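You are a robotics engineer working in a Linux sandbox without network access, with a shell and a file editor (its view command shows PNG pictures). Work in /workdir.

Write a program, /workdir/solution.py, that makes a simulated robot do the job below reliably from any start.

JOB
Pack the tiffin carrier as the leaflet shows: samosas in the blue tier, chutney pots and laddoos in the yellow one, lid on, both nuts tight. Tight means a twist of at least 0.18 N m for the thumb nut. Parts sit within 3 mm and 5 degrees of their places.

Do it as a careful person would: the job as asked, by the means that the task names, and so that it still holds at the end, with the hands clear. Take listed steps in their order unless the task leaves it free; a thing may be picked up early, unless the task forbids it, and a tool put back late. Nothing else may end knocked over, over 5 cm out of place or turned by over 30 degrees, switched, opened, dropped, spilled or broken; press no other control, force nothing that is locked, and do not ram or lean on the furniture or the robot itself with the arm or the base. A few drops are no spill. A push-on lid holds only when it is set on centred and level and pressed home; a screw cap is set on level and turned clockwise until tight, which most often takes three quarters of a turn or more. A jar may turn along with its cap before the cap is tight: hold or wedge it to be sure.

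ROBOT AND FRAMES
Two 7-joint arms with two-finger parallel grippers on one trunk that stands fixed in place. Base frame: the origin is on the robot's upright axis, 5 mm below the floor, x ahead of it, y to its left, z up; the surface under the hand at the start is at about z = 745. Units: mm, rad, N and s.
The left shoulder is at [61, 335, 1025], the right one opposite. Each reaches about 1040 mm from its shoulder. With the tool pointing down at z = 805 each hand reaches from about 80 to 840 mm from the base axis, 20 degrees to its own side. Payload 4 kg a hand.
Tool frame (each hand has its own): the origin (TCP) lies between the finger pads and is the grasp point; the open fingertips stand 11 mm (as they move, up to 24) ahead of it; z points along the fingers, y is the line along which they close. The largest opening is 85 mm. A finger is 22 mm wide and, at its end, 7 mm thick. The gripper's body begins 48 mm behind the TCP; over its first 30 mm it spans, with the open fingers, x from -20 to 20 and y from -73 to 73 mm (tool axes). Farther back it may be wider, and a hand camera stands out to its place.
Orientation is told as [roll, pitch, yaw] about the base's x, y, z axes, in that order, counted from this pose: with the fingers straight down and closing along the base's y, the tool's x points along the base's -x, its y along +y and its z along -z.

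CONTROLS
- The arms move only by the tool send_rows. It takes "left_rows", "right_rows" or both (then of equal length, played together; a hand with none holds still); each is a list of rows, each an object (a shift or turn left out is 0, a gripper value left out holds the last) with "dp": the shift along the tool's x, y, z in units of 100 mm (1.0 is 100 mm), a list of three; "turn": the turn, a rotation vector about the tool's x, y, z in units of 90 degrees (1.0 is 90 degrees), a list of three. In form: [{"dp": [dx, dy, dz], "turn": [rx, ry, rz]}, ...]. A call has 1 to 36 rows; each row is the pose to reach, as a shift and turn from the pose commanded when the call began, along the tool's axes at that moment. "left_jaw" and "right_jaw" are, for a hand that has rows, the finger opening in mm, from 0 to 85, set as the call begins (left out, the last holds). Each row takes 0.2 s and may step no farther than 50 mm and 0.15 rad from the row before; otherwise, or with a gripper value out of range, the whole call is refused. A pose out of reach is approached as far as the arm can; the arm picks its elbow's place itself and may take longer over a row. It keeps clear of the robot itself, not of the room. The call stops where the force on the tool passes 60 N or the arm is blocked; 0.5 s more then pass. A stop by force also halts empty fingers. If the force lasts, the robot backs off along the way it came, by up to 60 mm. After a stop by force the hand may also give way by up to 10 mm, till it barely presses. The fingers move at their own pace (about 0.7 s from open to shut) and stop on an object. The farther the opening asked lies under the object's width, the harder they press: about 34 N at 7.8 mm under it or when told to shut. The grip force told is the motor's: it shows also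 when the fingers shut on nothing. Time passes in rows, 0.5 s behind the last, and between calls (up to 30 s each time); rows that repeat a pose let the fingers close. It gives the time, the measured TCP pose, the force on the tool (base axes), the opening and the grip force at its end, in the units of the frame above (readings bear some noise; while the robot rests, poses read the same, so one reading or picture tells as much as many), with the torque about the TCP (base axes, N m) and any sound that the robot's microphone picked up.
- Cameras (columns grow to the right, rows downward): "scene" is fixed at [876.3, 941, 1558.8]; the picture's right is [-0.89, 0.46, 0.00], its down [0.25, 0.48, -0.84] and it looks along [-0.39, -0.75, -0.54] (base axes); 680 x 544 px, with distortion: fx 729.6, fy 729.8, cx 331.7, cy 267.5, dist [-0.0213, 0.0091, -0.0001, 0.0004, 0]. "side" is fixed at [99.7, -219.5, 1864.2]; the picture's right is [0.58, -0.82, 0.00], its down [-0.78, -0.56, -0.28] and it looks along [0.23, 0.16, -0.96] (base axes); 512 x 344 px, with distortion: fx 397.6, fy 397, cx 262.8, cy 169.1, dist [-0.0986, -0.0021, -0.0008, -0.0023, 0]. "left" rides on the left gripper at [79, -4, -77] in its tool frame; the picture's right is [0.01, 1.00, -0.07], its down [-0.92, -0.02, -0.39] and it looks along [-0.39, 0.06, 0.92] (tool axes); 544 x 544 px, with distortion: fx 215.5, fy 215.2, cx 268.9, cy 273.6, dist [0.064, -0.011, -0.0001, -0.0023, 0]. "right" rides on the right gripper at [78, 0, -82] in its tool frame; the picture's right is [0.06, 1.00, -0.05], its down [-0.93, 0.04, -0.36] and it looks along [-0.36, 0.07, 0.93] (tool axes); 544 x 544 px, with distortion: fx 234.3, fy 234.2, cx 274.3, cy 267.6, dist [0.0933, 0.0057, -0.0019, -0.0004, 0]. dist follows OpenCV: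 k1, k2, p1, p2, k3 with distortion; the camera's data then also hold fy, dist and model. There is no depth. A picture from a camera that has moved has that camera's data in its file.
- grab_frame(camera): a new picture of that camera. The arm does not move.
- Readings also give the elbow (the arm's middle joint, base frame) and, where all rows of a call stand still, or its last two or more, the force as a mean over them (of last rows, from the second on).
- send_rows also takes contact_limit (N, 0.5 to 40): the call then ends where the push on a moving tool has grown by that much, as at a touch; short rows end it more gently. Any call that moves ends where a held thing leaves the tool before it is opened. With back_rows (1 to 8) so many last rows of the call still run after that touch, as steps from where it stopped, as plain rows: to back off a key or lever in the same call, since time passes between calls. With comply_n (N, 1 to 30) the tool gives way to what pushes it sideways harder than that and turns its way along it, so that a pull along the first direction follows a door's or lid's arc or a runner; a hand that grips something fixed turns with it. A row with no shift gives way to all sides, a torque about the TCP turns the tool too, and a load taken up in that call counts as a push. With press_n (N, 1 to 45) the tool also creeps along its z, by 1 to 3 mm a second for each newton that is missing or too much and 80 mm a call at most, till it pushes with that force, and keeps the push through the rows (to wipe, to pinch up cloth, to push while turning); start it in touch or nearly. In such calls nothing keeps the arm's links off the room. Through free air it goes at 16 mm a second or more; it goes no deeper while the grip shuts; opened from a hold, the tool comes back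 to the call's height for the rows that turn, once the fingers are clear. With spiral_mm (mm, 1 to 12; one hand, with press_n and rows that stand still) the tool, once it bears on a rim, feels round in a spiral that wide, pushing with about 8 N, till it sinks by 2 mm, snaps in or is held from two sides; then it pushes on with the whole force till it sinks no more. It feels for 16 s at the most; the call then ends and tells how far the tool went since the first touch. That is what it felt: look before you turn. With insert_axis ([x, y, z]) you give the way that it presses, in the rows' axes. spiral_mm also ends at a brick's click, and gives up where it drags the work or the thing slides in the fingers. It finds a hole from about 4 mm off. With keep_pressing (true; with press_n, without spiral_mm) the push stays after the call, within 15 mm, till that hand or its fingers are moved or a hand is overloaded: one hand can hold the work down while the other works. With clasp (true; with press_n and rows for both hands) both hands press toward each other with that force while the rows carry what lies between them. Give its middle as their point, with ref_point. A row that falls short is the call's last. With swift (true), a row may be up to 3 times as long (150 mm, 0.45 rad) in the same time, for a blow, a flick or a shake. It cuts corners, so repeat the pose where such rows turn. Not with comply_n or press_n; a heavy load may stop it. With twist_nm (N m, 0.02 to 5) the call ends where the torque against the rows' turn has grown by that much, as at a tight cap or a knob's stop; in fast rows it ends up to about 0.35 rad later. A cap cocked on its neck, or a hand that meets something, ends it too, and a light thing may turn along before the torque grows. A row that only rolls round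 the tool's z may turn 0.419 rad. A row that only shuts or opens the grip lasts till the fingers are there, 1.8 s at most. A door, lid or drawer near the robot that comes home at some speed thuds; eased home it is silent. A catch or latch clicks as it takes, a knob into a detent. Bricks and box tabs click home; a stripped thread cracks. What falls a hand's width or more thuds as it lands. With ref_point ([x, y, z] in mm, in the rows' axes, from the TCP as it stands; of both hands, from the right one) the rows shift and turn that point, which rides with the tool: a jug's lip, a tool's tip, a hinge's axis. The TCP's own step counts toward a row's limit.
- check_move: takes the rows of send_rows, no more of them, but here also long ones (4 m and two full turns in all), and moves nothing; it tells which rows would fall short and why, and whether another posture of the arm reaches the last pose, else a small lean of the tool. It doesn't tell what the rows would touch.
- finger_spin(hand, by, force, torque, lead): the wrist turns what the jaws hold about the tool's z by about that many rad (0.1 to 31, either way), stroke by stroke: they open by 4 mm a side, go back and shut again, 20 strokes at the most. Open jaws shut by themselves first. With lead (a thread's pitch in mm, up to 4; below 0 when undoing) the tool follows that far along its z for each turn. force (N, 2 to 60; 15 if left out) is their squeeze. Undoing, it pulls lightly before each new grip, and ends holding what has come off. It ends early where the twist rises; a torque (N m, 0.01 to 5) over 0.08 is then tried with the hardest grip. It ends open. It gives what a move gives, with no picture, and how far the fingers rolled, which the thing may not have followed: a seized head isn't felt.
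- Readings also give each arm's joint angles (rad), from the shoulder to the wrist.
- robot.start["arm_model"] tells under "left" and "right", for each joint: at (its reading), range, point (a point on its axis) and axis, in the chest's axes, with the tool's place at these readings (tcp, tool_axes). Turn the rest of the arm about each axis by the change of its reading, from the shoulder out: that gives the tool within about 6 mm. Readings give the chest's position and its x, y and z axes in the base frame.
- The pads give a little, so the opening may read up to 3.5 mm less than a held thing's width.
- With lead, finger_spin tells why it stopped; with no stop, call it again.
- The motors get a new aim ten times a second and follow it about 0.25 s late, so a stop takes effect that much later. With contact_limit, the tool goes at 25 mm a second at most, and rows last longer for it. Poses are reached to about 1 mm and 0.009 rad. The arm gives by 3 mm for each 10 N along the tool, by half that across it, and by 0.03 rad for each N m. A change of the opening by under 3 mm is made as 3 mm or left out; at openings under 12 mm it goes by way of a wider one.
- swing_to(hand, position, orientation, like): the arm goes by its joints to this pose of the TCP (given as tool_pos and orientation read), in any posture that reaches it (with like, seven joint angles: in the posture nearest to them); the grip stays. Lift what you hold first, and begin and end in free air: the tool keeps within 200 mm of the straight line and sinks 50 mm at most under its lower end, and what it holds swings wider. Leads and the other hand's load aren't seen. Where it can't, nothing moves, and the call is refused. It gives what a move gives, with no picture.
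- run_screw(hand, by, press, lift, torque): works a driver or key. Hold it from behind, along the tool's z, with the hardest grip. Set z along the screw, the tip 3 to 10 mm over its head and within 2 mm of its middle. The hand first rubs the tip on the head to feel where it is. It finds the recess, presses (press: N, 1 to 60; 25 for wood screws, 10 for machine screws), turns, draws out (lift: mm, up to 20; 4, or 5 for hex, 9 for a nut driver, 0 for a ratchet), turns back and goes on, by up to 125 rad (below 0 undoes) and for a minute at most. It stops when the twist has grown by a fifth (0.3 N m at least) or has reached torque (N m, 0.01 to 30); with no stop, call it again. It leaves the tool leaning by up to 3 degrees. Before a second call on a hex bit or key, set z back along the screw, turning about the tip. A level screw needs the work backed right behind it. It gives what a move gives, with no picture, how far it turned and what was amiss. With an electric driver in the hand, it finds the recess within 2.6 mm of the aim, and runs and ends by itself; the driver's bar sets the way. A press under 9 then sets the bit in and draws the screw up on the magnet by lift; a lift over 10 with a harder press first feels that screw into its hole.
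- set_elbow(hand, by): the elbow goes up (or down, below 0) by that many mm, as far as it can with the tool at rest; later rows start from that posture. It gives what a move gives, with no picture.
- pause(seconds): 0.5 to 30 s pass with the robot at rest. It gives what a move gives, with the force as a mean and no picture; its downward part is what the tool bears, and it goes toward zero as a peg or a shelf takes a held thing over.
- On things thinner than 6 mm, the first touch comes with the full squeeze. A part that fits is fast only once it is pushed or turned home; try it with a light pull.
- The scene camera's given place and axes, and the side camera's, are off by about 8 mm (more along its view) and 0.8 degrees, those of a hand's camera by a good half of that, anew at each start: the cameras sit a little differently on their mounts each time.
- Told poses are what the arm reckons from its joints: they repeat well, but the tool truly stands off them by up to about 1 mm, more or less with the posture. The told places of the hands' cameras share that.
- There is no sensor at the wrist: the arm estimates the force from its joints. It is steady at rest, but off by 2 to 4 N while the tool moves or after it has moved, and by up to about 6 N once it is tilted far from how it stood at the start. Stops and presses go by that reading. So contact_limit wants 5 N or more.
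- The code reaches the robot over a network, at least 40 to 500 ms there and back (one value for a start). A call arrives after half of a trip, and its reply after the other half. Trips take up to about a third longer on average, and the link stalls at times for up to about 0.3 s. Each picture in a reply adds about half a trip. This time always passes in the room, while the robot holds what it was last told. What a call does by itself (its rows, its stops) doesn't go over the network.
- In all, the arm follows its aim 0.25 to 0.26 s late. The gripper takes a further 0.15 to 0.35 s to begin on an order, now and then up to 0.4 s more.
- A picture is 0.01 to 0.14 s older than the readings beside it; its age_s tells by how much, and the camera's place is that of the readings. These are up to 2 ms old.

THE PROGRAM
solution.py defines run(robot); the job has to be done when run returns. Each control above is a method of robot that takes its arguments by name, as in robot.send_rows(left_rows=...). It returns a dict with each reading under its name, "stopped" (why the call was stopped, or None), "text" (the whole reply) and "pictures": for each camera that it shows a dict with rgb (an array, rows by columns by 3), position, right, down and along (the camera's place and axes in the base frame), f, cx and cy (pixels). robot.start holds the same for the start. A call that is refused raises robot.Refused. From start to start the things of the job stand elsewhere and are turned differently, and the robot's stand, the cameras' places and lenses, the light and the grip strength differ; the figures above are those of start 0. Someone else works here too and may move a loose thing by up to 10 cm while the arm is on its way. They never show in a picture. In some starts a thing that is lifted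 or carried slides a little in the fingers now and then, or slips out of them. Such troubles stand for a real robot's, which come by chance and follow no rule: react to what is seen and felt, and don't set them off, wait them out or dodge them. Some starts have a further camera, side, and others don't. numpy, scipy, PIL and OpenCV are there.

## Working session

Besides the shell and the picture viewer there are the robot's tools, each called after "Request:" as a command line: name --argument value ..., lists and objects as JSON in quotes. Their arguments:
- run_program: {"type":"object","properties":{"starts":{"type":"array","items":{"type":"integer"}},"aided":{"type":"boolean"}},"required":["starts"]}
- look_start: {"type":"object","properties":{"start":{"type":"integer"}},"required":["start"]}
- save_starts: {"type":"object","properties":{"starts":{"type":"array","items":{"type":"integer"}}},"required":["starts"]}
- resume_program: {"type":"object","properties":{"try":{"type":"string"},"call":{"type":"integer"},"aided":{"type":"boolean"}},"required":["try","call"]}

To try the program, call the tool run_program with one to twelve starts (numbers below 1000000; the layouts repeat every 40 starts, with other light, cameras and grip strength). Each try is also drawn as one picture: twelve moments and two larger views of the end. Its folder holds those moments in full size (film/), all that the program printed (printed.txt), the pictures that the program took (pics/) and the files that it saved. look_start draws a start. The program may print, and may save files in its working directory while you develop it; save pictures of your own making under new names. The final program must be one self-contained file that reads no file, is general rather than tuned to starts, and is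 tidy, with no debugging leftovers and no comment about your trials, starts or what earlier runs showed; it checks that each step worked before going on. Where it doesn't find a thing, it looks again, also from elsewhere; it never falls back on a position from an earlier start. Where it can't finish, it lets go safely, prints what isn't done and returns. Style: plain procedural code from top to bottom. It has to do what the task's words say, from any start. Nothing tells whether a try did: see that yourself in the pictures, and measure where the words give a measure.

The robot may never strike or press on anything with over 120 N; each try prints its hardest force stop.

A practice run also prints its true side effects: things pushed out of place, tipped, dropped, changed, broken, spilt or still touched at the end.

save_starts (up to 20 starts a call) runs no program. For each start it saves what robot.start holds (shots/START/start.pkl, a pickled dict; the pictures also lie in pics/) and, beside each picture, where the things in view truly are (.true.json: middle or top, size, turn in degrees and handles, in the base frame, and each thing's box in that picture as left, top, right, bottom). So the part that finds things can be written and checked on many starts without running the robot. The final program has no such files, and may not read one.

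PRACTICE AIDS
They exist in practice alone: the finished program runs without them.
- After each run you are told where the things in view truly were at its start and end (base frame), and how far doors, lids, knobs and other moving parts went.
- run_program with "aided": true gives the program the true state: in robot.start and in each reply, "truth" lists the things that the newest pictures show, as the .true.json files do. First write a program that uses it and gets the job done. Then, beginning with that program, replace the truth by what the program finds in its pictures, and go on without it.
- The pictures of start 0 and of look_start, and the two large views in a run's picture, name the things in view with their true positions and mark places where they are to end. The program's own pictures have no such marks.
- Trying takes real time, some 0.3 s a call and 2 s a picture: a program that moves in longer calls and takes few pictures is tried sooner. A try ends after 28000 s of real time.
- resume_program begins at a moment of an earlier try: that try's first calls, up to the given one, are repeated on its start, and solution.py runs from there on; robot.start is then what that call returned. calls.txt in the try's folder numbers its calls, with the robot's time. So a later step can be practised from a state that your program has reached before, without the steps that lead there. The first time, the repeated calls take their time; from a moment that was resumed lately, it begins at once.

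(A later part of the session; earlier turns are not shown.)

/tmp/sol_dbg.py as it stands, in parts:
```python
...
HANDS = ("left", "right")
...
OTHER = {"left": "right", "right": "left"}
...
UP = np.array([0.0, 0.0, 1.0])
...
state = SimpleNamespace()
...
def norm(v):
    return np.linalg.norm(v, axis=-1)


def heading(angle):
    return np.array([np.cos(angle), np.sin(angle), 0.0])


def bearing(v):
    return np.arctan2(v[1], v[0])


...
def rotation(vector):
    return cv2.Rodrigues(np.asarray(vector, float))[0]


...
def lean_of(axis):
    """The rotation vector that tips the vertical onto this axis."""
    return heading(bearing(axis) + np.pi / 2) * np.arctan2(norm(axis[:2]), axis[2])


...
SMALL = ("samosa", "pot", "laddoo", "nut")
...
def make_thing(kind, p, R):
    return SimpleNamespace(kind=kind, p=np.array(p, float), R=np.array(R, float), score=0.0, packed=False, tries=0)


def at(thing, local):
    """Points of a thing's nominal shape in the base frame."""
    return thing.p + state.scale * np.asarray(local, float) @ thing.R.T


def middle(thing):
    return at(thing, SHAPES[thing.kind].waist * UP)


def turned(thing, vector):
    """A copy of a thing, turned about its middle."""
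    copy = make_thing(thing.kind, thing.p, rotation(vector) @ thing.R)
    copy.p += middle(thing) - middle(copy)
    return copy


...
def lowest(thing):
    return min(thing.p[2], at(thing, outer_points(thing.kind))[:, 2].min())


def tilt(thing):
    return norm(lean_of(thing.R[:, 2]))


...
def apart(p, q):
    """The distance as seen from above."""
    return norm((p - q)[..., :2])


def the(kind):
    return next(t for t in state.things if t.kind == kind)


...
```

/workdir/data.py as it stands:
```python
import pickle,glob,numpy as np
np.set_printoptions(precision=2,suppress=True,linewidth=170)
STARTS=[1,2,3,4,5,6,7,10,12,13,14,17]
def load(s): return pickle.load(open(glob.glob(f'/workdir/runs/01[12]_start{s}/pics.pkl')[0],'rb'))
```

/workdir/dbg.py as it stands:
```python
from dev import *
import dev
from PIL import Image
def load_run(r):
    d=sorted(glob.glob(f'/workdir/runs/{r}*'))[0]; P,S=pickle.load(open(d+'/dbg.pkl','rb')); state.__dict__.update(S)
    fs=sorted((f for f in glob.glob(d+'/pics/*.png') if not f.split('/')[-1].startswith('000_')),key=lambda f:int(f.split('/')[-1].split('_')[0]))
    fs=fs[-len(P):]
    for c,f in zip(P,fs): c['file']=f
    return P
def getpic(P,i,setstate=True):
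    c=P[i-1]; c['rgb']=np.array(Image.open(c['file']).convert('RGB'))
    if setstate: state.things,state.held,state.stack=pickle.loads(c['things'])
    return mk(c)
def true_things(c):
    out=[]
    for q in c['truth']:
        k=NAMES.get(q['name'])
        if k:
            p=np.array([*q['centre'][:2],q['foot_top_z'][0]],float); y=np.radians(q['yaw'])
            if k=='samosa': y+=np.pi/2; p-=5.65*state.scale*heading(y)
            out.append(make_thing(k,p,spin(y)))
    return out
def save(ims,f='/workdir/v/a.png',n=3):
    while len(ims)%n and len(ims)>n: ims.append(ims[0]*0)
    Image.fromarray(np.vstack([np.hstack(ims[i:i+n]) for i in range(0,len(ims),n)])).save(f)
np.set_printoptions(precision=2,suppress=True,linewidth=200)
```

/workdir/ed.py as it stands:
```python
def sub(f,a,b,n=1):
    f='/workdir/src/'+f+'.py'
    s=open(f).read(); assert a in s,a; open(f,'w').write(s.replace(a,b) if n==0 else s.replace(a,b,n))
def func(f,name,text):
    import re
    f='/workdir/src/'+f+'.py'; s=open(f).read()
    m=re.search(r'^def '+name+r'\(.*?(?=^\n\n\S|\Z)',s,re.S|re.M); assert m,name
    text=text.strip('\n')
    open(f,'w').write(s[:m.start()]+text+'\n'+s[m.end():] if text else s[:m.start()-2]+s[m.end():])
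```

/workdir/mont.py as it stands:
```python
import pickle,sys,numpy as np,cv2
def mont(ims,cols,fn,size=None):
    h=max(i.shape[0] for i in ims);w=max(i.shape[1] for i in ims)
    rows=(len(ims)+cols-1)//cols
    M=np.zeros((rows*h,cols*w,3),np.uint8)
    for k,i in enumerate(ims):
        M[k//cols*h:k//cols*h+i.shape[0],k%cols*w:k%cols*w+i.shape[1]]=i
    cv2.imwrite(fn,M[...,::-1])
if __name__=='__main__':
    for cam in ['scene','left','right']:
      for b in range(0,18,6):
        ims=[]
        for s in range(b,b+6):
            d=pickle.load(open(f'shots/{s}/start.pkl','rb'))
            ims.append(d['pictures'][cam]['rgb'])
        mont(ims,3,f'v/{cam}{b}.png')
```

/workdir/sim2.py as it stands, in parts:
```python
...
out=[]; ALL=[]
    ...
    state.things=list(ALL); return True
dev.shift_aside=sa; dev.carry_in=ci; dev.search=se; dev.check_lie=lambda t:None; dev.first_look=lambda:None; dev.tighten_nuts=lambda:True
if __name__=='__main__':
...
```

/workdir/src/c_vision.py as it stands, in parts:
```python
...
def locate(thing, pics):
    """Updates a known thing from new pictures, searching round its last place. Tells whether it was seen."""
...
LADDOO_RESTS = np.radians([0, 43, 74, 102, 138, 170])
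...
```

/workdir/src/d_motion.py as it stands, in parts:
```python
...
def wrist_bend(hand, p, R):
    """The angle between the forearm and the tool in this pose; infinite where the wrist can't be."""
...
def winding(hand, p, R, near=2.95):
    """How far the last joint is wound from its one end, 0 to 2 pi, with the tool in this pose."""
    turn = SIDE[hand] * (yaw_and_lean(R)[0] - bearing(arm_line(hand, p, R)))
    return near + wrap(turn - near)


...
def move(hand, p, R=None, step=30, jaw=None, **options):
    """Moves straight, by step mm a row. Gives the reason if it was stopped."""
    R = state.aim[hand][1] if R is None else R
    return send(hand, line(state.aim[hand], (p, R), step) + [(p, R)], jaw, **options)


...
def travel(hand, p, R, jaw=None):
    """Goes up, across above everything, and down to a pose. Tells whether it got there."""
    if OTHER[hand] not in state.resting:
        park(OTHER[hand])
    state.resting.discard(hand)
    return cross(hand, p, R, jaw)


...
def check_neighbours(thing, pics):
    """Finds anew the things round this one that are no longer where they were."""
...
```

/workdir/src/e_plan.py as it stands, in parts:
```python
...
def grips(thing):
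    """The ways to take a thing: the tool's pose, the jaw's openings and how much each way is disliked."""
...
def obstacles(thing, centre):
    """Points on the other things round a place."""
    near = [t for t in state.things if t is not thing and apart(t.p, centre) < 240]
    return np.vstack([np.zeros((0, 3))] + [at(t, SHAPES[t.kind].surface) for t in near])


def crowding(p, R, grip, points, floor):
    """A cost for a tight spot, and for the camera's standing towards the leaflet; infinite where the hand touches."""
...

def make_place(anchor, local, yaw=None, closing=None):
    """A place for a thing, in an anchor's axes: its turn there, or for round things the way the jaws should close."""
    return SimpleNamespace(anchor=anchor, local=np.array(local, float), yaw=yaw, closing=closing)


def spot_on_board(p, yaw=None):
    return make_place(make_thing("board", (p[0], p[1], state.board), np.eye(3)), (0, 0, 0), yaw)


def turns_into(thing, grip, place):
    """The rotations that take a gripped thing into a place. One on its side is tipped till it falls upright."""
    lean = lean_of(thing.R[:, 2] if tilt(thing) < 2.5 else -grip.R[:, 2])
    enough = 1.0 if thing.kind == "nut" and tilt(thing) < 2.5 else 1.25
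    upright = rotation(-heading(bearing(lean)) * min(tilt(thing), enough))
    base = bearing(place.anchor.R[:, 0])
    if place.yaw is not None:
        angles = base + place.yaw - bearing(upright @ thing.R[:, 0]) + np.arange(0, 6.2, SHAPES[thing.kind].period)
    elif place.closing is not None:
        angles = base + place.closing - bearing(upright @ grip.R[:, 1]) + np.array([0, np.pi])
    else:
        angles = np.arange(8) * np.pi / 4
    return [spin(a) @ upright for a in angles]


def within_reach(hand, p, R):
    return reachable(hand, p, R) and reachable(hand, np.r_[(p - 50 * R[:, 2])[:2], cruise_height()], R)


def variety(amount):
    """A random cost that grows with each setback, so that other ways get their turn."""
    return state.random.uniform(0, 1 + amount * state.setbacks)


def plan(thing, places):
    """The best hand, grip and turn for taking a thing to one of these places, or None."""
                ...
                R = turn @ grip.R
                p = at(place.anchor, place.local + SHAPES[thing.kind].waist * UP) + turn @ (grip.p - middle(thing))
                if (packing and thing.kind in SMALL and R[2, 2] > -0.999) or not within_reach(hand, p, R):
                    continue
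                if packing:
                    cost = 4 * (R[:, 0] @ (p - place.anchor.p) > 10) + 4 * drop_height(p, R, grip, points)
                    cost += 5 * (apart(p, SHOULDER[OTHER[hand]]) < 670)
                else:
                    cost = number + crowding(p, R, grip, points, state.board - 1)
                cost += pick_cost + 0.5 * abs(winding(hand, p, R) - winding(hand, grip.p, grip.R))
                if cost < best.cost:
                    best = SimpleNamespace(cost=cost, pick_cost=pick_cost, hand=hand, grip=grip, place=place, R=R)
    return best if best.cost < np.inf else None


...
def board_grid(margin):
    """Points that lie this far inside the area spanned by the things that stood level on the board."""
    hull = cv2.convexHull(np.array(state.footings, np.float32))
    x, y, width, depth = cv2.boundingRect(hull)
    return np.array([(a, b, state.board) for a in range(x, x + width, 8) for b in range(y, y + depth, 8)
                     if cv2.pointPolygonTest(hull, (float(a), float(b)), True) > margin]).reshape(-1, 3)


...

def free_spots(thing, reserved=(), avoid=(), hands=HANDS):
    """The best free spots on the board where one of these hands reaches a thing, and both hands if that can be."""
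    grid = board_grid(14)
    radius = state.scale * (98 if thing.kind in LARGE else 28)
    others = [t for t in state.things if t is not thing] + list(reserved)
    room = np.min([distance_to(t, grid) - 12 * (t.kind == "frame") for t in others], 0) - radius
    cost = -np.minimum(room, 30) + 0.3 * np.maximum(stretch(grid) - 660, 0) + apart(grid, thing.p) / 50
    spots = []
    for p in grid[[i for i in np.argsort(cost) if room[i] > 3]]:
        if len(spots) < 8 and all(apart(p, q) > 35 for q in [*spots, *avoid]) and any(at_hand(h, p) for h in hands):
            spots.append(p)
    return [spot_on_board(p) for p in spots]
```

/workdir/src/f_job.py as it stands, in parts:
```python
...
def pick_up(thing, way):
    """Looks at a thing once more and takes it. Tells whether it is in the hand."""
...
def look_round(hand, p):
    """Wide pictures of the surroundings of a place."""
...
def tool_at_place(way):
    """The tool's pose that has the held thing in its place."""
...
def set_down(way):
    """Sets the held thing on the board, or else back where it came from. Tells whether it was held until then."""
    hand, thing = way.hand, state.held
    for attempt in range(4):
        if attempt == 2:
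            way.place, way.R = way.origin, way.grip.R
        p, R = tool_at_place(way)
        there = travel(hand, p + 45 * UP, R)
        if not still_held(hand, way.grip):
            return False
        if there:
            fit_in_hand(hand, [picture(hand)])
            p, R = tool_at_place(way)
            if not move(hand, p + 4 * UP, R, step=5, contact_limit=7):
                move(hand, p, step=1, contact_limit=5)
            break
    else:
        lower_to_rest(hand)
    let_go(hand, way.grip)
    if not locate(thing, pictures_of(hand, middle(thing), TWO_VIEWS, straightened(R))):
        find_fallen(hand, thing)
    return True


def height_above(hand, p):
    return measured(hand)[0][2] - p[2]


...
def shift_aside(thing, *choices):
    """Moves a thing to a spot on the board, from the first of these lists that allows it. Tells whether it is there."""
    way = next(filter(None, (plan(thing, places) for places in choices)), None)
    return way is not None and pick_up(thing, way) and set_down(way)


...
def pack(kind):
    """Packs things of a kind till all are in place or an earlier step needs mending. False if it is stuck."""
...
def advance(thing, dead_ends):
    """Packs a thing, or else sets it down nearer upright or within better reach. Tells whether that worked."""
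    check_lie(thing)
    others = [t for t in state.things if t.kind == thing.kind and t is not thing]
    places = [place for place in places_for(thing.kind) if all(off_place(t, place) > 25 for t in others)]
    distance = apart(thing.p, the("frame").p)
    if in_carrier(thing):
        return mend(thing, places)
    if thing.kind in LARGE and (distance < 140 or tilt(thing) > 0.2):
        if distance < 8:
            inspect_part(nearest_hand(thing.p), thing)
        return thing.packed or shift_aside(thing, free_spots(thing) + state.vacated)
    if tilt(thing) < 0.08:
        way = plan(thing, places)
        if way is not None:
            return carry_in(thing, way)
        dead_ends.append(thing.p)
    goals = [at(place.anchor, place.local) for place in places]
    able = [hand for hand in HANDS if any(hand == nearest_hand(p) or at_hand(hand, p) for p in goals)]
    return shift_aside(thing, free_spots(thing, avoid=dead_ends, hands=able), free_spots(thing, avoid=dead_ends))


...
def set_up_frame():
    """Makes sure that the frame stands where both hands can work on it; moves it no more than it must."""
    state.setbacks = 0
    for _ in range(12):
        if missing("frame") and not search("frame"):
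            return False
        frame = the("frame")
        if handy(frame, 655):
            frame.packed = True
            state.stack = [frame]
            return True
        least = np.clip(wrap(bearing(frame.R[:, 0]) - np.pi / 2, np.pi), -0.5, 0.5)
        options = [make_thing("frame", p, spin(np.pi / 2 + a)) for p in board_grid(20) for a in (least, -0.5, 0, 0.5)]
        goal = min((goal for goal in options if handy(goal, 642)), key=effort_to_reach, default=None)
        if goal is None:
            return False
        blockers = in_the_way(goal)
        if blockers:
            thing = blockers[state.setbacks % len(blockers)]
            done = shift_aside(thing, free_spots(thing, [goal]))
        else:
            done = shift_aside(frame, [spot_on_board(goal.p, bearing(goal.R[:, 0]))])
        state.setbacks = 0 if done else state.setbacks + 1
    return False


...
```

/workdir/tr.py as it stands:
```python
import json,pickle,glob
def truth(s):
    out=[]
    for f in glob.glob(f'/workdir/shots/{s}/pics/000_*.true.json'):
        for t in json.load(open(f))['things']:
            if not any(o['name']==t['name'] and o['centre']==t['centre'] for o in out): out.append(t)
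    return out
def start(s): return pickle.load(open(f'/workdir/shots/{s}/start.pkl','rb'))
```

```bash
cd /workdir && cat dev.py | head -30; cat > t1.py <<'E'
from dbg import *
import sys
for run,kind in (('067_start76','laddoo'),('067_start257','nut')):
    P=load_run(run)
    i=[i for i,c in enumerate(P) if any(t.kind==kind and not t.packed and 1.4<tilt(t)<1.9 for t in pickle.loads(c['things'])[0])][2]
    state.things,state.held,state.stack=pickle.loads(P[i]['things']); state.setbacks=0
    t=[t for t in state.things if t.kind==kind and not t.packed and tilt(t)>1][0]
    print(run,i,t.p,t.R[:,2],the('frame').p,state.board,state.back)
    pts,floor=obstacles(t,t.p),lowest(t)
    for g in grips(t):
        hs=[h for h in HANDS if within_reach(h,g.p,g.R)]
        print('  ',g.R[:,2],g.R[:,0],hs,['%.2f'%wrist_bend(h,g.p,g.R) for h in HANDS],['%.2f'%winding(h,g.p,g.R) for h in HANDS],'%.0f'%crowding(g.p,g.R,g,pts,floor)) if kind=='laddoo' or hs or min(wrist_bend(h,g.p,g.R) for h in HANDS)<9 else 0
    print([at(s.anchor,s.local) for s in free_spots(t)])
E
python3 t1.py
```

```text
from data import *
import time,sys
from mont import mont
for f in sorted(glob.glob('/workdir/src/[a-y]_*.py')): exec(compile(open(f).read(),f,'exec'))
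NAMES={'tiffin frame':'frame','blue tier':'blue','yellow tier':'yellow','samosa':'samosa','chutney pot':'pot','laddoo':'laddoo','tiffin lid':'lid','thumb nut':'nut'}
def reset():
    state.__dict__.update(white={},correction={h:np.zeros((4,3)) for h in HANDS},scale=1.02,board=750.,things=[],doubted=[],held=None,fallen=set())
def mk(c):
    p=make_picture(c['hand'],c,c['tool'],c['jaw']); p.name=c.get('name'); return p
def err(t,T):
    H={'frame':105.6,'lid':39}.get(t.kind,SHAPES[t.kind].height)
    c=at(t,[5.6 if t.kind=='samosa' else 0,0,H/2]); best=None
    for q in T:
        if NAMES.get(q['name'])!=t.kind: continue
        cc=np.array(q['centre'],float); y=np.radians(q['yaw']); c=at(t,[0,0,H/2])
        if t.kind=='samosa': y+=np.pi/2; cc-=5.65*state.scale*heading(y)
        per=SHAPES[t.kind].period
        e=np.r_[c-cc,np.degrees(wrap(bearing(t.R[:,0])-y,per)) if per else 0,np.degrees(tilt(t)),q['tilt']]
        if best is None or norm(e[:3])<norm(best[:3]): best=e
    return best if best is not None else np.full(6,999.)
def draw(pic,things,z=1,crop=None,reach=1.5):
    im=pic.data['rgb'].copy(); im[pic.free==0]=im[pic.free==0]//2+np.uint8([40,0,0])
    im=cv2.resize(im,None,fx=z,fy=z,interpolation=cv2.INTER_CUBIC)
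    for t in things:
        P,n,k,o,f=find_edges(t,pic,reach)
        for (u,v),ff,oo in zip((project(pic,P)+.5)*z-.5,f,o):
            cv2.circle(im,(int(round(u)),int(round(v))),0 if z<2 else 1,(0,255,0) if ff and abs(oo)<.8 else (255,0,255),-1)
    if crop:
        u,v=(project(pic,middle(things[0]))+.5)*z; im=cv2.getRectSubPix(im,(crop,crop),(float(int(u))+.5,float(int(v))+.5))
    return im
067_start76 144 [548.13 155.2  778.37] [ 0.98  0.   -0.21] [608.32   3.34 757.28] 756.7165805520627 899.528821665326
   [ 0.78  0.   -0.62] [-0.62 -0.   -0.78] ['left', 'right'] ['0.96', '0.78'] ['0.62', '1.10'] inf
   [ 0.68  0.   -0.73] [-0.73 -0.   -0.68] ['right'] ['0.65', '0.68'] ['0.56', '1.05'] inf
   [ 0.56  0.   -0.83] [-0.83 -0.   -0.56] ['right'] ['0.37', '0.66'] ['0.50', '0.99'] 12
   [ 0.43  0.   -0.9 ] [-0.9  -0.   -0.43] ['right'] ['0.19', '0.73'] ['0.45', '0.93'] 15
   [ 0.3   0.   -0.96] [-0.96 -0.   -0.3 ] ['right'] ['0.33', '0.88'] ['0.41', '0.87'] 22
   [ 0.15  0.   -0.99] [-0.99 -0.   -0.15] ['left', 'right'] ['0.57', '1.08'] ['0.37', '0.82'] inf
   [ 0.  0. -1.] [-1. -0.  0.] ['left'] ['0.82', '1.34'] ['0.33', '0.77'] inf
   [-0.15 -0.   -0.99] [-0.99 -0.    0.15] ['left'] ['1.07', 'inf'] ['0.31', '0.72'] inf
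   [-0.3  -0.   -0.96] [-0.96 -0.    0.3 ] ['left'] ['1.32', 'inf'] ['0.28', '0.68'] inf
   [-0.43 -0.   -0.9 ] [-0.9  -0.    0.43] [] ['1.58', 'inf'] ['0.26', '0.64'] inf
   [-0.56 -0.   -0.83] [-0.83 -0.    0.56] [] ['1.88', 'inf'] ['0.25', '0.61'] inf
   [-0.68 -0.   -0.73] [-0.73 -0.    0.68] [] ['inf', 'inf'] ['0.24', '0.59'] inf
   [-0.78 -0.   -0.62] [-0.62 -0.    0.78] [] ['inf', 'inf'] ['0.23', '0.57'] inf
   [-0.78 -0.   -0.62] [ 0.62  0.   -0.78] [] ['inf', 'inf'] ['3.37', '3.71'] inf
   [-0.68 -0.   -0.73] [ 0.73  0.   -0.68] [] ['inf', 'inf'] ['3.38', '3.73'] inf
   [-0.56 -0.   -0.83] [ 0.83  0.   -0.56] [] ['1.88', 'inf'] ['3.39', '3.76'] inf
   [-0.43 -0.   -0.9 ] [ 0.9   0.   -0.43] [] ['1.58', 'inf'] ['3.41', '3.79'] inf
   [-0.3  -0.   -0.96] [ 0.96  0.   -0.3 ] ['left'] ['1.32', 'inf'] ['3.42', '3.82'] inf
   [-0.15 -0.   -0.99] [ 0.99  0.   -0.15] ['left'] ['1.07', 'inf'] ['3.45', '3.86'] inf
   [ 0. -0. -1.] [ 1.  0. -0.] ['left'] ['0.82', '1.34'] ['3.48', '3.91'] inf
   [ 0.15  0.   -0.99] [0.99 0.   0.15] ['left', 'right'] ['0.57', '1.08'] ['3.51', '3.96'] inf
   [ 0.3   0.   -0.96] [0.96 0.   0.3 ] ['right'] ['0.33', '0.88'] ['3.55', '4.01'] 22
   [ 0.43  0.   -0.9 ] [0.9  0.   0.43] ['right'] ['0.19', '0.73'] ['3.59', '4.07'] 15
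   [ 0.56  0.   -0.83] [0.83 0.   0.56] ['right'] ['0.37', '0.66'] ['3.64', '4.13'] 12
   [ 0.68  0.   -0.73] [0.73 0.   0.68] ['right'] ['0.65', '0.68'] ['3.70', '4.19'] 12
   [ 0.78  0.   -0.62] [0.62 0.   0.78] ['left', 'right'] ['0.96', '0.78'] ['3.76', '4.24'] 11
[array([536.  , 155.  , 756.72]), array([ 552.  , -133.  ,  756.72]), array([552.  , 187.  , 756.72]), array([ 568.  , -165.  ,  756.72]), array([528.  , 115.  , 756.72]), array([584.  , 203.  , 756.72]), array([ 560.  , -205.  ,  756.72]), array([ 608.  , -165.  ,  756.72])]Traceback (most recent call last):
  File "/workdir/t1.py", line 5, in <module>
    i=[i for i,c in enumerate(P) if any(t.kind==kind and not t.packed and 1.4<tilt(t)<1.9 for t in pickle.loads(c['things'])[0])][2]
      ~~~~~~~~~~~~~~~~~~~~~~~~~~~~~~~~~~~~~~~~~~~~~~~~~~~~~~~~~~~~~~~~~~~~~~~~~~~~~~~~~~~~~~~~~~~~~~~~~~~~~~~~~~~~~~~~~~~~~~~~~~~^^^
IndexError: list index out of range
```

```bash
cd /workdir && grep -n " nut\|>search" runs/067_start257/log.txt | cut -c1-190 | head -40; ls runs/067_start257; grep -h -A4 ">set_down" runs/06[0-7]*/log.txt | grep -B3 "contact_limit': 7.*stopped" | cut -c1-150 | head -60
```

```text
349:1070 1376 p148 >pack nut
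350:1070 1376 p148   plan nut[ 589.1 -313.4  757. ] y0.0 t0.0 s0.89 E[ 0.1  0.6 -0.7  0.   0. ] [2] = way(right c21 nut lean0.00 to frame[ 538.8 -208.   859.7]) 
351:1070 1376 p148   >pick_up nut[ 589.1 -313.4  757. ] y0.0 t0.0 s0.89 E[ 0.1  0.6 -0.7  0.   0. ] way(right c21 nut lean0.00 to frame[ 538.8 -208.   859.7])
352:1077 1388 p150     locate nut[ 589.1 -313.6  757.6] y0.0 t0.0 s0.94 E[ 0.1  0.4 -0.1  0.   0. ] [2] = True 
355:1081 1396 p150   >put_into_carrier way(right c21 nut lean0.00 to frame[ 538.8 -208.   859.7])
356:1085 1400 p152     fit_in_hand right [2] = None nut[ 544.6 -194.5  902.9] y-0.1 t0.2 s0.90 E[ 0.6 -0.5  0.2  0.   0. ] in[-0.7  0.2 27.8]
359:1086 1402 p152     >feel_in way(right c21 nut lean0.00 to frame[ 539.1 -208.2  859.8]) [ 538.4 -208.   887.6]  8.13932636249838
367:1096 1417 p154     locate nut[ 538.4 -208.   859.5] y0.1 t0.0 s0.88 E[ 0.4  0.  -0.2  0.   0. ] [2] = True 
369:1096 1417 p154   plan nut[ 779.1 -193.1  757. ] y0.0 t0.0 s0.70 E[ 0.1  0.9 -0.7  0.   0. ] [1] = None 
370:1096 1417 p154   plan nut[ 779.1 -193.1  757. ] y0.0 t0.0 s0.70 E[ 0.1  0.9 -0.7  0.   0. ] [8] = way(right c32 nut lean0.20 to board[608.   37.  757.1]) 
371:1096 1417 p154   >pick_up nut[ 779.1 -193.1  757. ] y0.0 t0.0 s0.70 E[ 0.1  0.9 -0.7  0.   0. ] way(right c32 nut lean0.20 to board[608.   37.  757.1])
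372:1101 1425 p156     locate nut[ 779.3 -193.8  756.4] y0.0 t0.0 s0.86 E[ 0.3  0.2 -1.3  0.   0. ] [2] = True 
375:1105 1433 p156   >set_down way(right c32 nut lean0.20 to board[608.   37.  757.1])
380:1113 1446 p159     locate nut[ 850.2 -134.6  761.3] y3.6 t90.0 s0.71 E[ 0.7  0.7 -1.7  0.  90. ] [3] = True 
382:1113 1446 p159   plan nut[ 850.2 -134.6  761.3] y3.6 t90.0 s0.71 E[ 0.7  0.7 -1.7  0.  90. ] [8] = None 
383:1113 1446 p159   plan nut[ 850.2 -134.6  761.3] y3.6 t90.0 s0.71 E[ 0.7  0.7 -1.7  0.  90. ] [8] = None 
384:1113 1446 p159   plan nut[ 850.2 -134.6  761.3] y3.6 t90.0 s0.71 E[ 0.7  0.7 -1.7  0.  90. ] [8] = None 
385:1113 1446 p159   plan nut[ 850.2 -134.6  761.3] y3.6 t90.0 s0.71 E[ 0.7  0.7 -1.7  0.  90. ] [8] = None 
386:1113 1446 p159   forget nut[ 850.2 -134.6  761.3] y3.6 t90.0 s0.71 E[ 0.7  0.7 -1.7  0.  90. ] = None 
387:1113 1446 p159   >search nut
395:1134 1473 p167   plan nut[ 849.5 -135.1  763.5] y2.6 t90.0 s0.70 E[ 0.2  0.1  0.5  0.  90. ] [8] = None 
396:1134 1473 p167   plan nut[ 849.5 -135.1  763.5] y2.6 t90.0 s0.70 E[ 0.2  0.1  0.5  0.  90. ] [8] = None 
397:1134 1473 p167   plan nut[ 849.5 -135.1  763.5] y2.6 t90.0 s0.70 E[ 0.2  0.1  0.5  0.  90. ] [8] = None 
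398:1134 1473 p167   plan nut[ 849.5 -135.1  763.5] y2.6 t90.0 s0.70 E[ 0.2  0.1  0.5  0.  90. ] [8] = None 
399:1134 1473 p167   plan nut[ 849.5 -135.1  763.5] y2.6 t90.0 s0.70 E[ 0.2  0.1  0.5  0.  90. ] [8] = None 
400:1134 1473 p167   plan nut[ 849.5 -135.1  763.5] y2.6 t90.0 s0.70 E[ 0.2  0.1  0.5  0.  90. ] [8] = None 
401:1134 1473 p167   plan nut[ 849.5 -135.1  763.5] y2.6 t90.0 s0.70 E[ 0.2  0.1  0.5  0.  90. ] [8] = None 
402:1134 1473 p167   plan nut[ 849.5 -135.1  763.5] y2.6 t90.0 s0.70 E[ 0.2  0.1  0.5  0.  90. ] [8] = None 
403:1134 1473 p167   forget nut[ 849.5 -135.1  763.5] y2.6 t90.0 s0.70 E[ 0.2  0.1  0.5  0.  90. ] = None 
404:1134 1473 p167   >search nut
412:1154 1500 p175   plan nut[ 848.7 -134.9  763.6] y0.4 t90.0 s0.63 E[-0.3  0.4  0.6  0.  90. ] [8] = None 
413:1154 1500 p175   plan nut[ 848.7 -134.9  763.6] y0.4 t90.0 s0.63 E[-0.3  0.4  0.6  0.  90. ] [8] = None 
414:1154 1500 p175   plan nut[ 848.7 -134.9  763.6] y0.4 t90.0 s0.63 E[-0.3  0.4  0.6  0.  90. ] [8] = None 
415:1154 1500 p175   plan nut[ 848.7 -134.9  763.6] y0.4 t90.0 s0.63 E[-0.3  0.4  0.6  0.  90. ] [8] = None 
416:1154 1500 p175   plan nut[ 848.7 -134.9  763.6] y0.4 t90.0 s0.63 E[-0.3  0.4  0.6  0.  90. ] [8] = None 
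417:1154 1500 p175   plan nut[ 848.7 -134.9  763.6] y0.4 t90.0 s0.63 E[-0.3  0.4  0.6  0.  90. ] [8] = None 
418:1154 1500 p175   plan nut[ 848.7 -134.9  763.6] y0.4 t90.0 s0.63 E[-0.3  0.4  0.6  0.  90. ] [8] = None 
419:1154 1500 p175   plan nut[ 848.7 -134.9  763.6] y0.4 t90.0 s0.63 E[-0.3  0.4  0.6  0.  90. ] [8] = None 
420:1154 1500 p175   forget nut[ 848.7 -134.9  763.6] y0.4 t90.0 s0.63 E[-0.3  0.4  0.6  0.  90. ] = None 
421:1154 1500 p175   >search nut
calls.txt
dbg.pkl
film
film.png
log.txt
pics
printed.txt
solution.py
state_1038.pkl
state_1070.pkl
state_153.pkl
state_185.pkl
state_516.pkl
state_544.pkl
state_768.pkl
--
168 273 p35 >set_down way(right c23 frame lean0.00 to board[606.   -7.  752.8])
170 277 p36   fit_in_hand right [1] = None frame[605.7  -8.6 797.2] y82.6 t1.1 s0.77 E[ 0.  -0.6  1.3 -0.4  1. ] in[-0.2 88.9 77.8]
171 277 p36   . r {'contact_limit': 7} [593.9, -96.6, 836.2] F [-2.8, -1.8, -4.0] T 0.17  w 6.1 62.5 stopped in row 10 (right hand): the force on the 
--
71 116 p21 >set_down way(right c28 samosa lean0.20 to board[ 555.  -218.   740.5])
73 120 p22   fit_in_hand right [1] = None samosa[ 554.6 -217.2  785.2] y33.3 t0.1 s0.92 E[-0.6 -0.   0.7 -0.7  0. ] in[ 3.1 -5.6 28. ]
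74 120 p23   fit_in_hand right [1] = None samosa[ 554.8 -217.3  785.1] y33.3 t0.1 s0.93 E[-0.4 -0.1  0.6 -0.7  0. ] in[ 3.  -5.5 28. ]
75 120 p23   . r {'contact_limit': 7} [557.8, -211.5, 804.2] F [-1.8, -0.2, 0.0] T 0.04  w 44.9 0.9 stopped in row 5 (right hand): the force on the to
```

```bash
cd /workdir && cat > t1.py <<'E'
from dbg import *
import sys
for run,kind in (('067_start257','nut'),):
    P=load_run(run)
    i=158
    state.things,state.held,state.stack=pickle.loads(P[i]['things']); state.setbacks=0; state.held=None
    t=[t for t in state.things if t.kind==kind and not t.packed][0]
    print([q for q in P[i]['truth'] if 'nut' in q['name'] or 'leaf' in q['name']])
    pics=[getpic(P,j,False) for j in (157,158,159)]
    t.p[2]=state.board; print(locate(t,pics))
    print(run,i,t.p,t.R[:,2],the('frame').p,state.board,state.back)
    pts,floor=obstacles(t,t.p),lowest(t)
    for g in grips(t):
        hs=[h for h in HANDS if within_reach(h,g.p,g.R)]
        print('  ',g.R[:,2],g.R[:,0],hs,['%.2f'%wrist_bend(h,g.p,g.R) for h in HANDS],['%.2f'%winding(h,g.p,g.R) for h in HANDS],'%.0f'%crowding(g.p,g.R,g,pts,floor)) if kind=='laddoo' or hs or min(wrist_bend(h,g.p,g.R) for h in HANDS)<9 else 0
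    print([at(s.anchor,s.local) for s in free_spots(t)])
    pickle.dump(dict(vars(state)),open('s257.pkl','wb'))
E
python3 t1.py
```

```text
[{'name': 'thumb nut', 'centre': [849.0, -128.0, 763.0], 'size': [27.0, 27.0, 15.0], 'yaw': -177.0, 'tilt': 90, 'foot_top_z': [745.0, 782.0]}, {'name': 'thumb nut', 'centre': [538.0, -208.0, 867.0], 'size': [27.0, 27.0, 15.0], 'yaw': -4.0, 'tilt': 0, 'foot_top_z': [859.0, 874.0]}, {'name': 'tiffin carrier leaflet', 'centre': [965.0, -93.0, 892.0], 'size': [449.0, 206.0, 284.0], 'yaw': -92.0, 'tilt': 0, 'foot_top_z': [750.0, 1034.0]}]
True
067_start257 158 [ 850.17 -134.61  761.28] [-0.06  1.   -0.  ] [ 511.91 -123.16  757.25] 757.0655984113466 824.0658443877688
[array([624.  , -11.  , 757.07]), array([608.  ,  21.  , 757.07]), array([592.  ,  53.  , 757.07]), array([568.  ,  21.  , 757.07]), array([552.  ,  53.  , 757.07]), array([568.  ,  85.  , 757.07]), array([512.  ,  45.  , 757.07]), array([528.  ,  85.  , 757.07])]
```

```bash
cd /workdir && mkdir -p old/c12 && cp src/*.py old/c12/ && cat > t2.py <<'E'
from ed import *
sub('e_plan','''def make_place(anchor, local, yaw=None, closing=None):
    """A place for a thing, in an anchor's axes: its turn there, or for round things the way the jaws should close."""
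    return SimpleNamespace(anchor=anchor, local=np.array(local, float), yaw=yaw, closing=closing)


def spot_on_board(p, yaw=None):
    return make_place(make_thing("board", (p[0], p[1], state.board), np.eye(3)), (0, 0, 0), yaw)
''','''def make_place(anchor, local, yaw=None, closing=None, upright=True):
    """A place for a thing, in an anchor's axes: its turn there, or for round things the way the jaws should close."""
    return SimpleNamespace(anchor=anchor, local=np.array(local, float), yaw=yaw, closing=closing, upright=upright)


def spot_on_board(p, **options):
    return make_place(make_thing("board", (p[0], p[1], state.board), np.eye(3)), (0, 0, 0), **options)
''')
sub('e_plan','''min(tilt(thing), enough))''','''min(tilt(thing), enough) * place.upright)''')
sub('e_plan','''def free_spots(thing, reserved=(), avoid=(), hands=HANDS):''','''def free_spots(thing, reserved=(), avoid=(), hands=HANDS, upright=True):''')
sub('e_plan','''[spot_on_board(p) for p in spots]''','''[spot_on_board(p, upright=upright) for p in spots]''')
sub('f_job','''spot_on_board(goal.p, bearing(goal.R[:, 0]))''','''spot_on_board(goal.p, yaw=bearing(goal.R[:, 0]))''')
sub('f_job','''    return shift_aside(thing, free_spots(thing, avoid=dead_ends, hands=able), free_spots(thing, avoid=dead_ends))
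''','''    way = (plan(thing, free_spots(thing, avoid=dead_ends, hands=able))
           or plan(thing, free_spots(thing, avoid=dead_ends)))
    if way is None:
        dead_ends.append(middle(thing))
        return shift_aside(thing, free_spots(thing, avoid=dead_ends, upright=False))
    return pick_up(thing, way) and set_down(way)
''')
func('f_job','shift_aside','''def shift_aside(thing, spots):
    """Moves a thing to one of these spots on the board. Tells whether it is there."""
    way = plan(thing, spots)
    return way is not None and pick_up(thing, way) and set_down(way)
''')
sub('f_job','''                move(hand, p, step=1, contact_limit=5)
            break
''','''                move(hand, p, step=1, contact_limit=5)
            spot_is_taken = thing.kind in SMALL and height_above(hand, p) > 12
            if not spot_is_taken or way.place is way.origin:
                break
''')
E
python3 t2.py; grep -n "spot_on_board\|shift_aside" src/*.py sim*.py | cut -c1-170; cat sim2.py
```

```text
src/e_plan.py:100:def spot_on_board(p, **options):
src/e_plan.py:241:    return [spot_on_board(p, upright=upright) for p in spots]
src/f_job.py:326:def shift_aside(thing, spots):
src/f_job.py:472:        return thing.packed or shift_aside(thing, free_spots(thing) + state.vacated)
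src/f_job.py:484:        return shift_aside(thing, free_spots(thing, avoid=dead_ends, upright=False))
src/f_job.py:568:            done = shift_aside(thing, free_spots(thing, [goal]))
src/f_job.py:570:            done = shift_aside(frame, [spot_on_board(goal.p, yaw=bearing(goal.R[:, 0]))])
src/f_job.py:593:        state.setbacks = 0 if shift_aside(thing, free_spots(thing)) else state.setbacks + 1
sim.py:26:dev.shift_aside=sa; dev.carry_in=ci
sim2.py:50:dev.shift_aside=sa; dev.carry_in=ci; dev.search=se; dev.check_lie=lambda t:None; dev.first_look=lambda:None; dev.tighten_nuts=lambda:True
from dev import *
import dev
from tr import truth
out=[]; ALL=[]
def setup(s,seed):
    reset(); T=truth(s); rng=np.random.default_rng(seed*100+s)
    fr=[q for q in T if 'frame' in q['name']][0]; state.scale=fr['size'][0]/192.6; state.board=fr['foot_top_z'][0]
    b=[q for q in T if 'board' in q['name']][0]; B=make_thing('board',[*b['centre'][:2],state.board],spin(np.radians(b['yaw']))); half=np.array(b['size'][:2])/2
    for q in T:
        k=NAMES.get(q['name'])
        if k:
            p=np.array([*q['centre'][:2],state.board]); y=np.radians(q['yaw'])
            if k=='samosa': y+=np.pi/2; p-=5.65*heading(y)
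            t=make_thing(k,p,spin(y)); t.q=q; state.things.append(t)
    if seed:
        sm=[t for t in state.things if t.kind in SMALL]
        for _ in range(6):
            a,c=rng.choice(len(sm),2,replace=False); a,c=sm[a],sm[c]; a.p,c.p=c.p,a.p
            if any(distance_to(o,t.p[None])[0]<(28 if t.kind=='samosa' else SHAPES[t.kind].radius)+4 for t in (a,c) for o in state.things if o is not t): a.p,c.p=c.p,a.p
        for t in sm: t.R=spin(rng.uniform(0,6.3))
        d=np.array([rng.uniform(390,690) if seed%2 else rng.uniform(570,690),rng.uniform(-200,0),state.board])-B.p
        for t in state.things+[B]: t.p=t.p+d
    for t in state.things:
        l=((t.p-B.p)@B.R)[:2]; over=np.abs(l)-half; i=np.argmax(over); o=over[i]; outw=B.R[:,i]*np.sign(l[i])
        if t.kind in SMALL and o>0:
            r=SHAPES[t.kind].radius*.6
            if o>r or t.kind=='laddoo': t.p[2]-=8
            else:
                u=turned(t,np.radians({'samosa':24,'pot':17,'nut':10}[t.kind])*heading(bearing(outw)+np.pi/2)); t.p,t.R=u.p,u.R; t.p[2]+=state.board-8-lowest(t)
    state.__dict__.update(resting={'left'},setbacks=0,random=np.random.default_rng(0),stack=[],vacated=[],carrier_lost=False,back=max(t.p[0] for t in state.things)+45,footings=[t.p[:2] for t in state.things if abs(t.p[2]-state.board)<3 and tilt(t)<.05])
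    ALL[:]=state.things
    return B
def apply(t,w):
    t.R=w.R@w.grip.R.T@t.R; d=at(w.place.anchor,w.place.local)-t.p; t.p=t.p+d; state.resting={OTHER[w.hand]}
    l=norm(lean_of(-w.grip.R[:,2]))
    if w.place.anchor.kind=='board' or l>.01: out.append('%s%s:%s%.0f%s%s'%('*' if w.place.anchor.kind=='board' else '',t.kind[:3],w.hand[0],w.cost,'/%.1f'%l if l>.01 else '','W' if w.grip.name=='wall' else ''))
def sa(t,*choices):
    w=next(filter(None,(dev.plan(t,p) for p in choices)),None)
    if w is None:
        m='NO-%s%s%s'%(t.kind,t.p[:2].astype(int),'t' if tilt(t)>.1 else '')
        if m not in out: out.append(m)
        return False
    apply(t,w); return True
def ci(t,w):
    apply(t,w); t.packed=True
    if t.kind in LARGE: state.stack.append(t)
    return True
def se(k):
    state.things=list(ALL); return True
dev.shift_aside=sa; dev.carry_in=ci; dev.search=se; dev.check_lie=lambda t:None; dev.first_look=lambda:None; dev.tighten_nuts=lambda:True
if __name__=='__main__':
  n=bad=0
  for seed in map(int,sys.argv[1].split(',')):
   for s in (map(int,sys.argv[2].split(',')) if len(sys.argv)>2 else range(40)):
    B=setup(s,seed); out.clear(); t0=time.time()
    dev.do_job(); ok=not open_steps(); n+=1; bad+=not ok
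    if not ok or seed==0 and out or len(sys.argv)>2: print(seed,s,ok,B.p[:2].astype(int),'fr',the('frame').p[:2].astype(int),'%.0fs'%(time.time()-t0),' '.join(out[:20]),flush=True)
  print(bad,'of',n)
```

```bash
cd /workdir && cat > t2.py <<'E'
from ed import *
sub('f_job','''        if attempt == 2:
            way.place, way.R = way.origin, way.grip.R
        p, R = tool_at_place(way)
        there = travel(hand, p + 45 * UP, R)''','''        p, R = tool_at_place(way)
        there = travel(hand, p + 45 * UP, R)''')
sub('f_job','''            if not spot_is_taken or way.place is way.origin:
                break
''','''            if not spot_is_taken or way.place is way.origin:
                break
            check_neighbours(thing, look_round(hand, p))
        if there or attempt == 1:
            way.place, way.R = way.origin, way.grip.R
''')
E
python3 t2.py; sed -i 's/^dev.shift_aside=sa; dev.carry_in=ci; dev.search/dev.pick_up=lambda t,w:apply(t,w) or True; dev.set_down=lambda w:True; dev.shift_aside=sa; dev.carry_in=ci; dev.search/' sim2.py
cat > t1.py <<'E'
from dbg import *
import sim2
import sys
P=load_run('067_start76')
rng=np.random.default_rng(1)
def show(t): return '%s top%s t%.0f'%(middle(t)[:2].astype(int),t.R[:2,2],np.degrees(tilt(t)))
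def ap(t,w):
    R=w.R@w.grip.R.T@t.R; a=np.arccos(R[2,2]); g=at(w.place.anchor,w.place.local)
    rest=0 if a<0.65 else LADDOO_RESTS[np.argmin(abs(LADDOO_RESTS-a))+ (rng.random()<0.2 and w.place.upright and a<2)]
    l=lean_of(R[:,2]); R=rotation(l/max(norm(l),1e-9)*(rest-a))@R
    t.R=R; t.p=t.p+g-middle(t)+12*(rest-a)*heading(bearing(R[:,2]))*(rest>0); t.p[2]+=state.board-lowest(t); sim2.out.append(('T' if w.place.upright else 'M')+w.hand[0]); state.resting={OTHER[w.hand]}; return True
sim2.apply=ap; dev.pick_up=ap
for trial in range(40):
    state.things,state.held,state.stack=pickle.loads(P[144]['things']); state.setbacks=0; sim2.ALL[:]=state.things; sim2.out.clear()
    t=[t for t in state.things if t.kind=='laddoo' and not t.packed][0]
    if trial:
        u=turned(t,rng.uniform(0,6.28)*UP); t.p,t.R=u.p,u.R
        if trial>12:
            g=board_grid(0); g=g[apart(g,the('frame').p)>130]; t.p[:2]=g[rng.integers(len(g))][:2]
    s=show(t)
    def ci(t,w): t.packed=True; return True
    dev.carry_in=ci
    print(trial,s,dev.pack('laddoo'),sim2.out)
E
python3 t1.py
```

```text
0 [562 155] top[0.98 0.  ] t102 True ['Mr', 'Mr', 'Mr', 'Tr']
1 [562 155] top[ 0.93 -0.31] t102 True ['Ml', 'Tl']
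2 [562 155] top[-0.87  0.45] t102 True ['Tl']
3 [562 155] top[ 0.46 -0.87] t102 True ['Ml', 'Ml', 'Mr', 'Mr', 'Tr']
4 [562 155] top[-0.95 -0.23] t102 True ['Tr']
5 [562 155] top[-0.47  0.86] t102 True ['Tl']
6 [562 155] top[ 0.23 -0.95] t102 True ['Ml', 'Ml', 'Mr', 'Mr', 'Mr', 'Mr', 'Mr', 'Tr']
7 [562 155] top[-0.18  0.96] t102 True ['Tl']
8 [562 155] top[-0.97  0.09] t102 True ['Tl']
9 [562 155] top[ 0.97 -0.12] t102 True ['Ml', 'Ml', 'Ml', 'Tl']
10 [562 155] top[-0.16  0.96] t102 True ['Tl']
11 [562 155] top[0.52 0.83] t102 True ['Tl']
12 [562 155] top[ 0.96 -0.19] t102 True ['Ml', 'Tl']
13 [ 642 -179] top[0.73 0.65] t102 True ['Mr', 'Tl']
14 [660 193] top[-0.74 -0.64] t102 True ['Tl']
15 [ 644 -172] top[ 0.85 -0.49] t102 True ['Tr']
16 [ 529 -191] top[-0.96 -0.17] t102 True ['Mr', 'Mr', 'Mr', 'Tr']
17 [ 592 -152] top[ 0.59 -0.78] t102 True ['Tr']
18 [ 671 -286] top[-0.06  0.98] t102 True ['Tr']
19 [671 150] top[ 0.52 -0.83] t102 True ['Ml', 'Ml', 'Ml', 'Ml', 'Tr']
20 [642 157] top[-0.4  -0.89] t102 True ['Ml', 'Ml', 'Ml', 'Mr', 'Mr', 'Tr']
21 [ 696 -328] top[ 0.6  -0.77] t102 True ['Mr', 'Mr', 'Tr']
22 [717  89] top[-0.15  0.97] t102 True ['Tl']
23 [ 734 -268] top[0.98 0.04] t102 True ['Mr', 'Tl']
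24 [ 687 -177] top[ 0.5  -0.84] t102 True ['Tr']
25 [637 161] top[-0.19  0.96] t102 True ['Tl']
26 [ 574 -144] top[-0.63 -0.75] t102 True ['Tr']
27 [ 748 -138] top[ 0.33 -0.92] t102 True ['Ml', 'Ml', 'Ml', 'Mr', 'Mr', 'Tl']
28 [ 758 -242] top[0.97 0.15] t102 True ['Mr', 'Tr']
29 [748 -44] top[ 0.85 -0.48] t102 True ['Mr', 'Mr', 'Mr', 'Ml', 'Ml', 'Ml', 'Ml', 'Ml', 'Tr']
30 [719 191] top[0.5  0.84] t102 True ['Ml', 'Ml', 'Ml', 'Mr', 'Mr', 'Mr', 'Mr', 'Mr', 'Tr']
31 [627 172] top[0.77 0.6 ] t102 True ['Tl']
32 [ 669 -266] top[-0.71  0.67] t102 True ['Tr']
33 [645 116] top[-0.15 -0.97] t102 False ['NO-laddoo[648 131]t']
34 [666 129] top[-0.89  0.41] t102 False ['NO-laddoo[680 123]t']
35 [ 617 -215] top[ 0.66 -0.73] t102 True ['Tr']
36 [ 685 -306] top[ 0.36 -0.91] t102 True ['Tr']
37 [ 736 -216] top[-0.53  0.82] t102 True ['Tr']
38 [660 168] top[0.32 0.92] t102 True ['Mr', 'Mr', 'Mr', 'Tr']
39 [ 741 -134] top[0.88 0.43] t102 True ['Mr', 'Tr']
```

```bash
cd /workdir && cat > t2.py <<'E'
from ed import *
sub('e_plan','''                    cost = number + crowding(p, R, grip, points, state.board - 1)
''','''                    cost = number + crowding(p, R, grip, points, state.board - 1) + facing_away(turn @ thing.R[:, 2])
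''')
sub('e_plan','''def variety(amount):''','''def facing_away(top):
    """A cost for leaving a thing on its side with its top away from the robot, where it is hard to tip upright."""
    return 40 * (norm(top[:2]) + top[0])


def variety(amount):''')
E
python3 t2.py; python3 t1.py
```

```text
0 [562 155] top[0.98 0.  ] t102 True ['Mr', 'Tr']
1 [562 155] top[ 0.93 -0.3 ] t102 True ['Ml', 'Tl']
2 [562 155] top[ 0.93 -0.31] t102 True ['Ml', 'Tl']
3 [562 155] top[-0.87  0.45] t102 True ['Tl']
4 [562 155] top[ 0.46 -0.87] t102 True ['Ml', 'Ml', 'Ml', 'Tl']
5 [562 155] top[ 0.02 -0.98] t102 True ['Ml', 'Tl']
6 [562 155] top[-0.47  0.86] t102 True ['Tl']
7 [562 155] top[ 0.23 -0.95] t102 True ['Ml', 'Tl']
8 [562 155] top[-0.94  0.28] t102 True ['Tl']
9 [562 155] top[0.65 0.73] t102 True ['Tl']
10 [562 155] top[-0.8   0.56] t102 True ['Tl']
11 [562 155] top[0.28 0.94] t102 True ['Tl']
12 [562 155] top[-0.07  0.98] t102 True ['Tl']
13 [ 551 -259] top[-0.   -0.98] t102 True ['Tr']
14 [ 585 -203] top[-0.97  0.09] t102 True ['Tr']
15 [ 718 -310] top[ 0.97 -0.12] t102 True ['Mr', 'Tr']
16 [ 729 -264] top[-0.95 -0.25] t102 True ['Mr', 'Mr', 'Tr']
17 [ 646 -223] top[ 0.96 -0.19] t102 True ['Mr', 'Tr']
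18 [ 645 -351] top[-0.7  -0.68] t102 True ['Tr']
19 [618 140] top[ 0.16 -0.96] t102 True ['Ml', 'Tl']
20 [ 686 -121] top[0.95 0.24] t102 False ['NO-laddoo[ 672 -125]t']
21 [705 168] top[-0.96 -0.17] t102 True ['Tl']
22 [ 653 -191] top[0.9  0.37] t102 True ['Mr', 'Tr']
23 [ 592 -152] top[ 0.59 -0.78] t102 True ['Tr']
24 [ 671 -286] top[-0.06  0.98] t102 True ['Tr']
25 [671 150] top[ 0.52 -0.83] t102 True ['Ml', 'Ml', 'Ml', 'Tl']
26 [654 157] top[ 0.41 -0.89] t102 True ['Ml', 'Ml', 'Tl']
27 [ 669 -295] top[0.35 0.91] t102 True ['Tr']
28 [ 717 -183] top[0.35 0.91] t102 True ['Mr', 'Tr']
29 [ 696 -328] top[ 0.6  -0.77] t102 True ['Mr', 'Tr']
30 [705  77] top[-0.96  0.17] t102 False ['NO-laddoo[720  75]t']
31 [ 733 -302] top[-0.15  0.97] t102 True ['Tr']
32 [511 111] top[-0.6  -0.77] t102 True ['Ml', 'Ml', 'Tl']
33 [637 161] top[-0.19  0.96] t102 True ['Tl']
34 [ 574 -144] top[-0.63 -0.75] t102 True ['Tr']
35 [ 748 -138] top[ 0.33 -0.92] t102 True ['Ml', 'Ml', 'Tl']
36 [ 755 -254] top[ 0.77 -0.6 ] t102 True ['Mr', 'Mr', 'Tr']
37 [ 662 -250] top[0.97 0.15] t102 True ['Mr', 'Tl']
38 [ 694 -273] top[ 0.45 -0.87] t102 True ['Tr']
39 [ 562 -150] top[ 0.73 -0.65] t102 True ['Tr']
```

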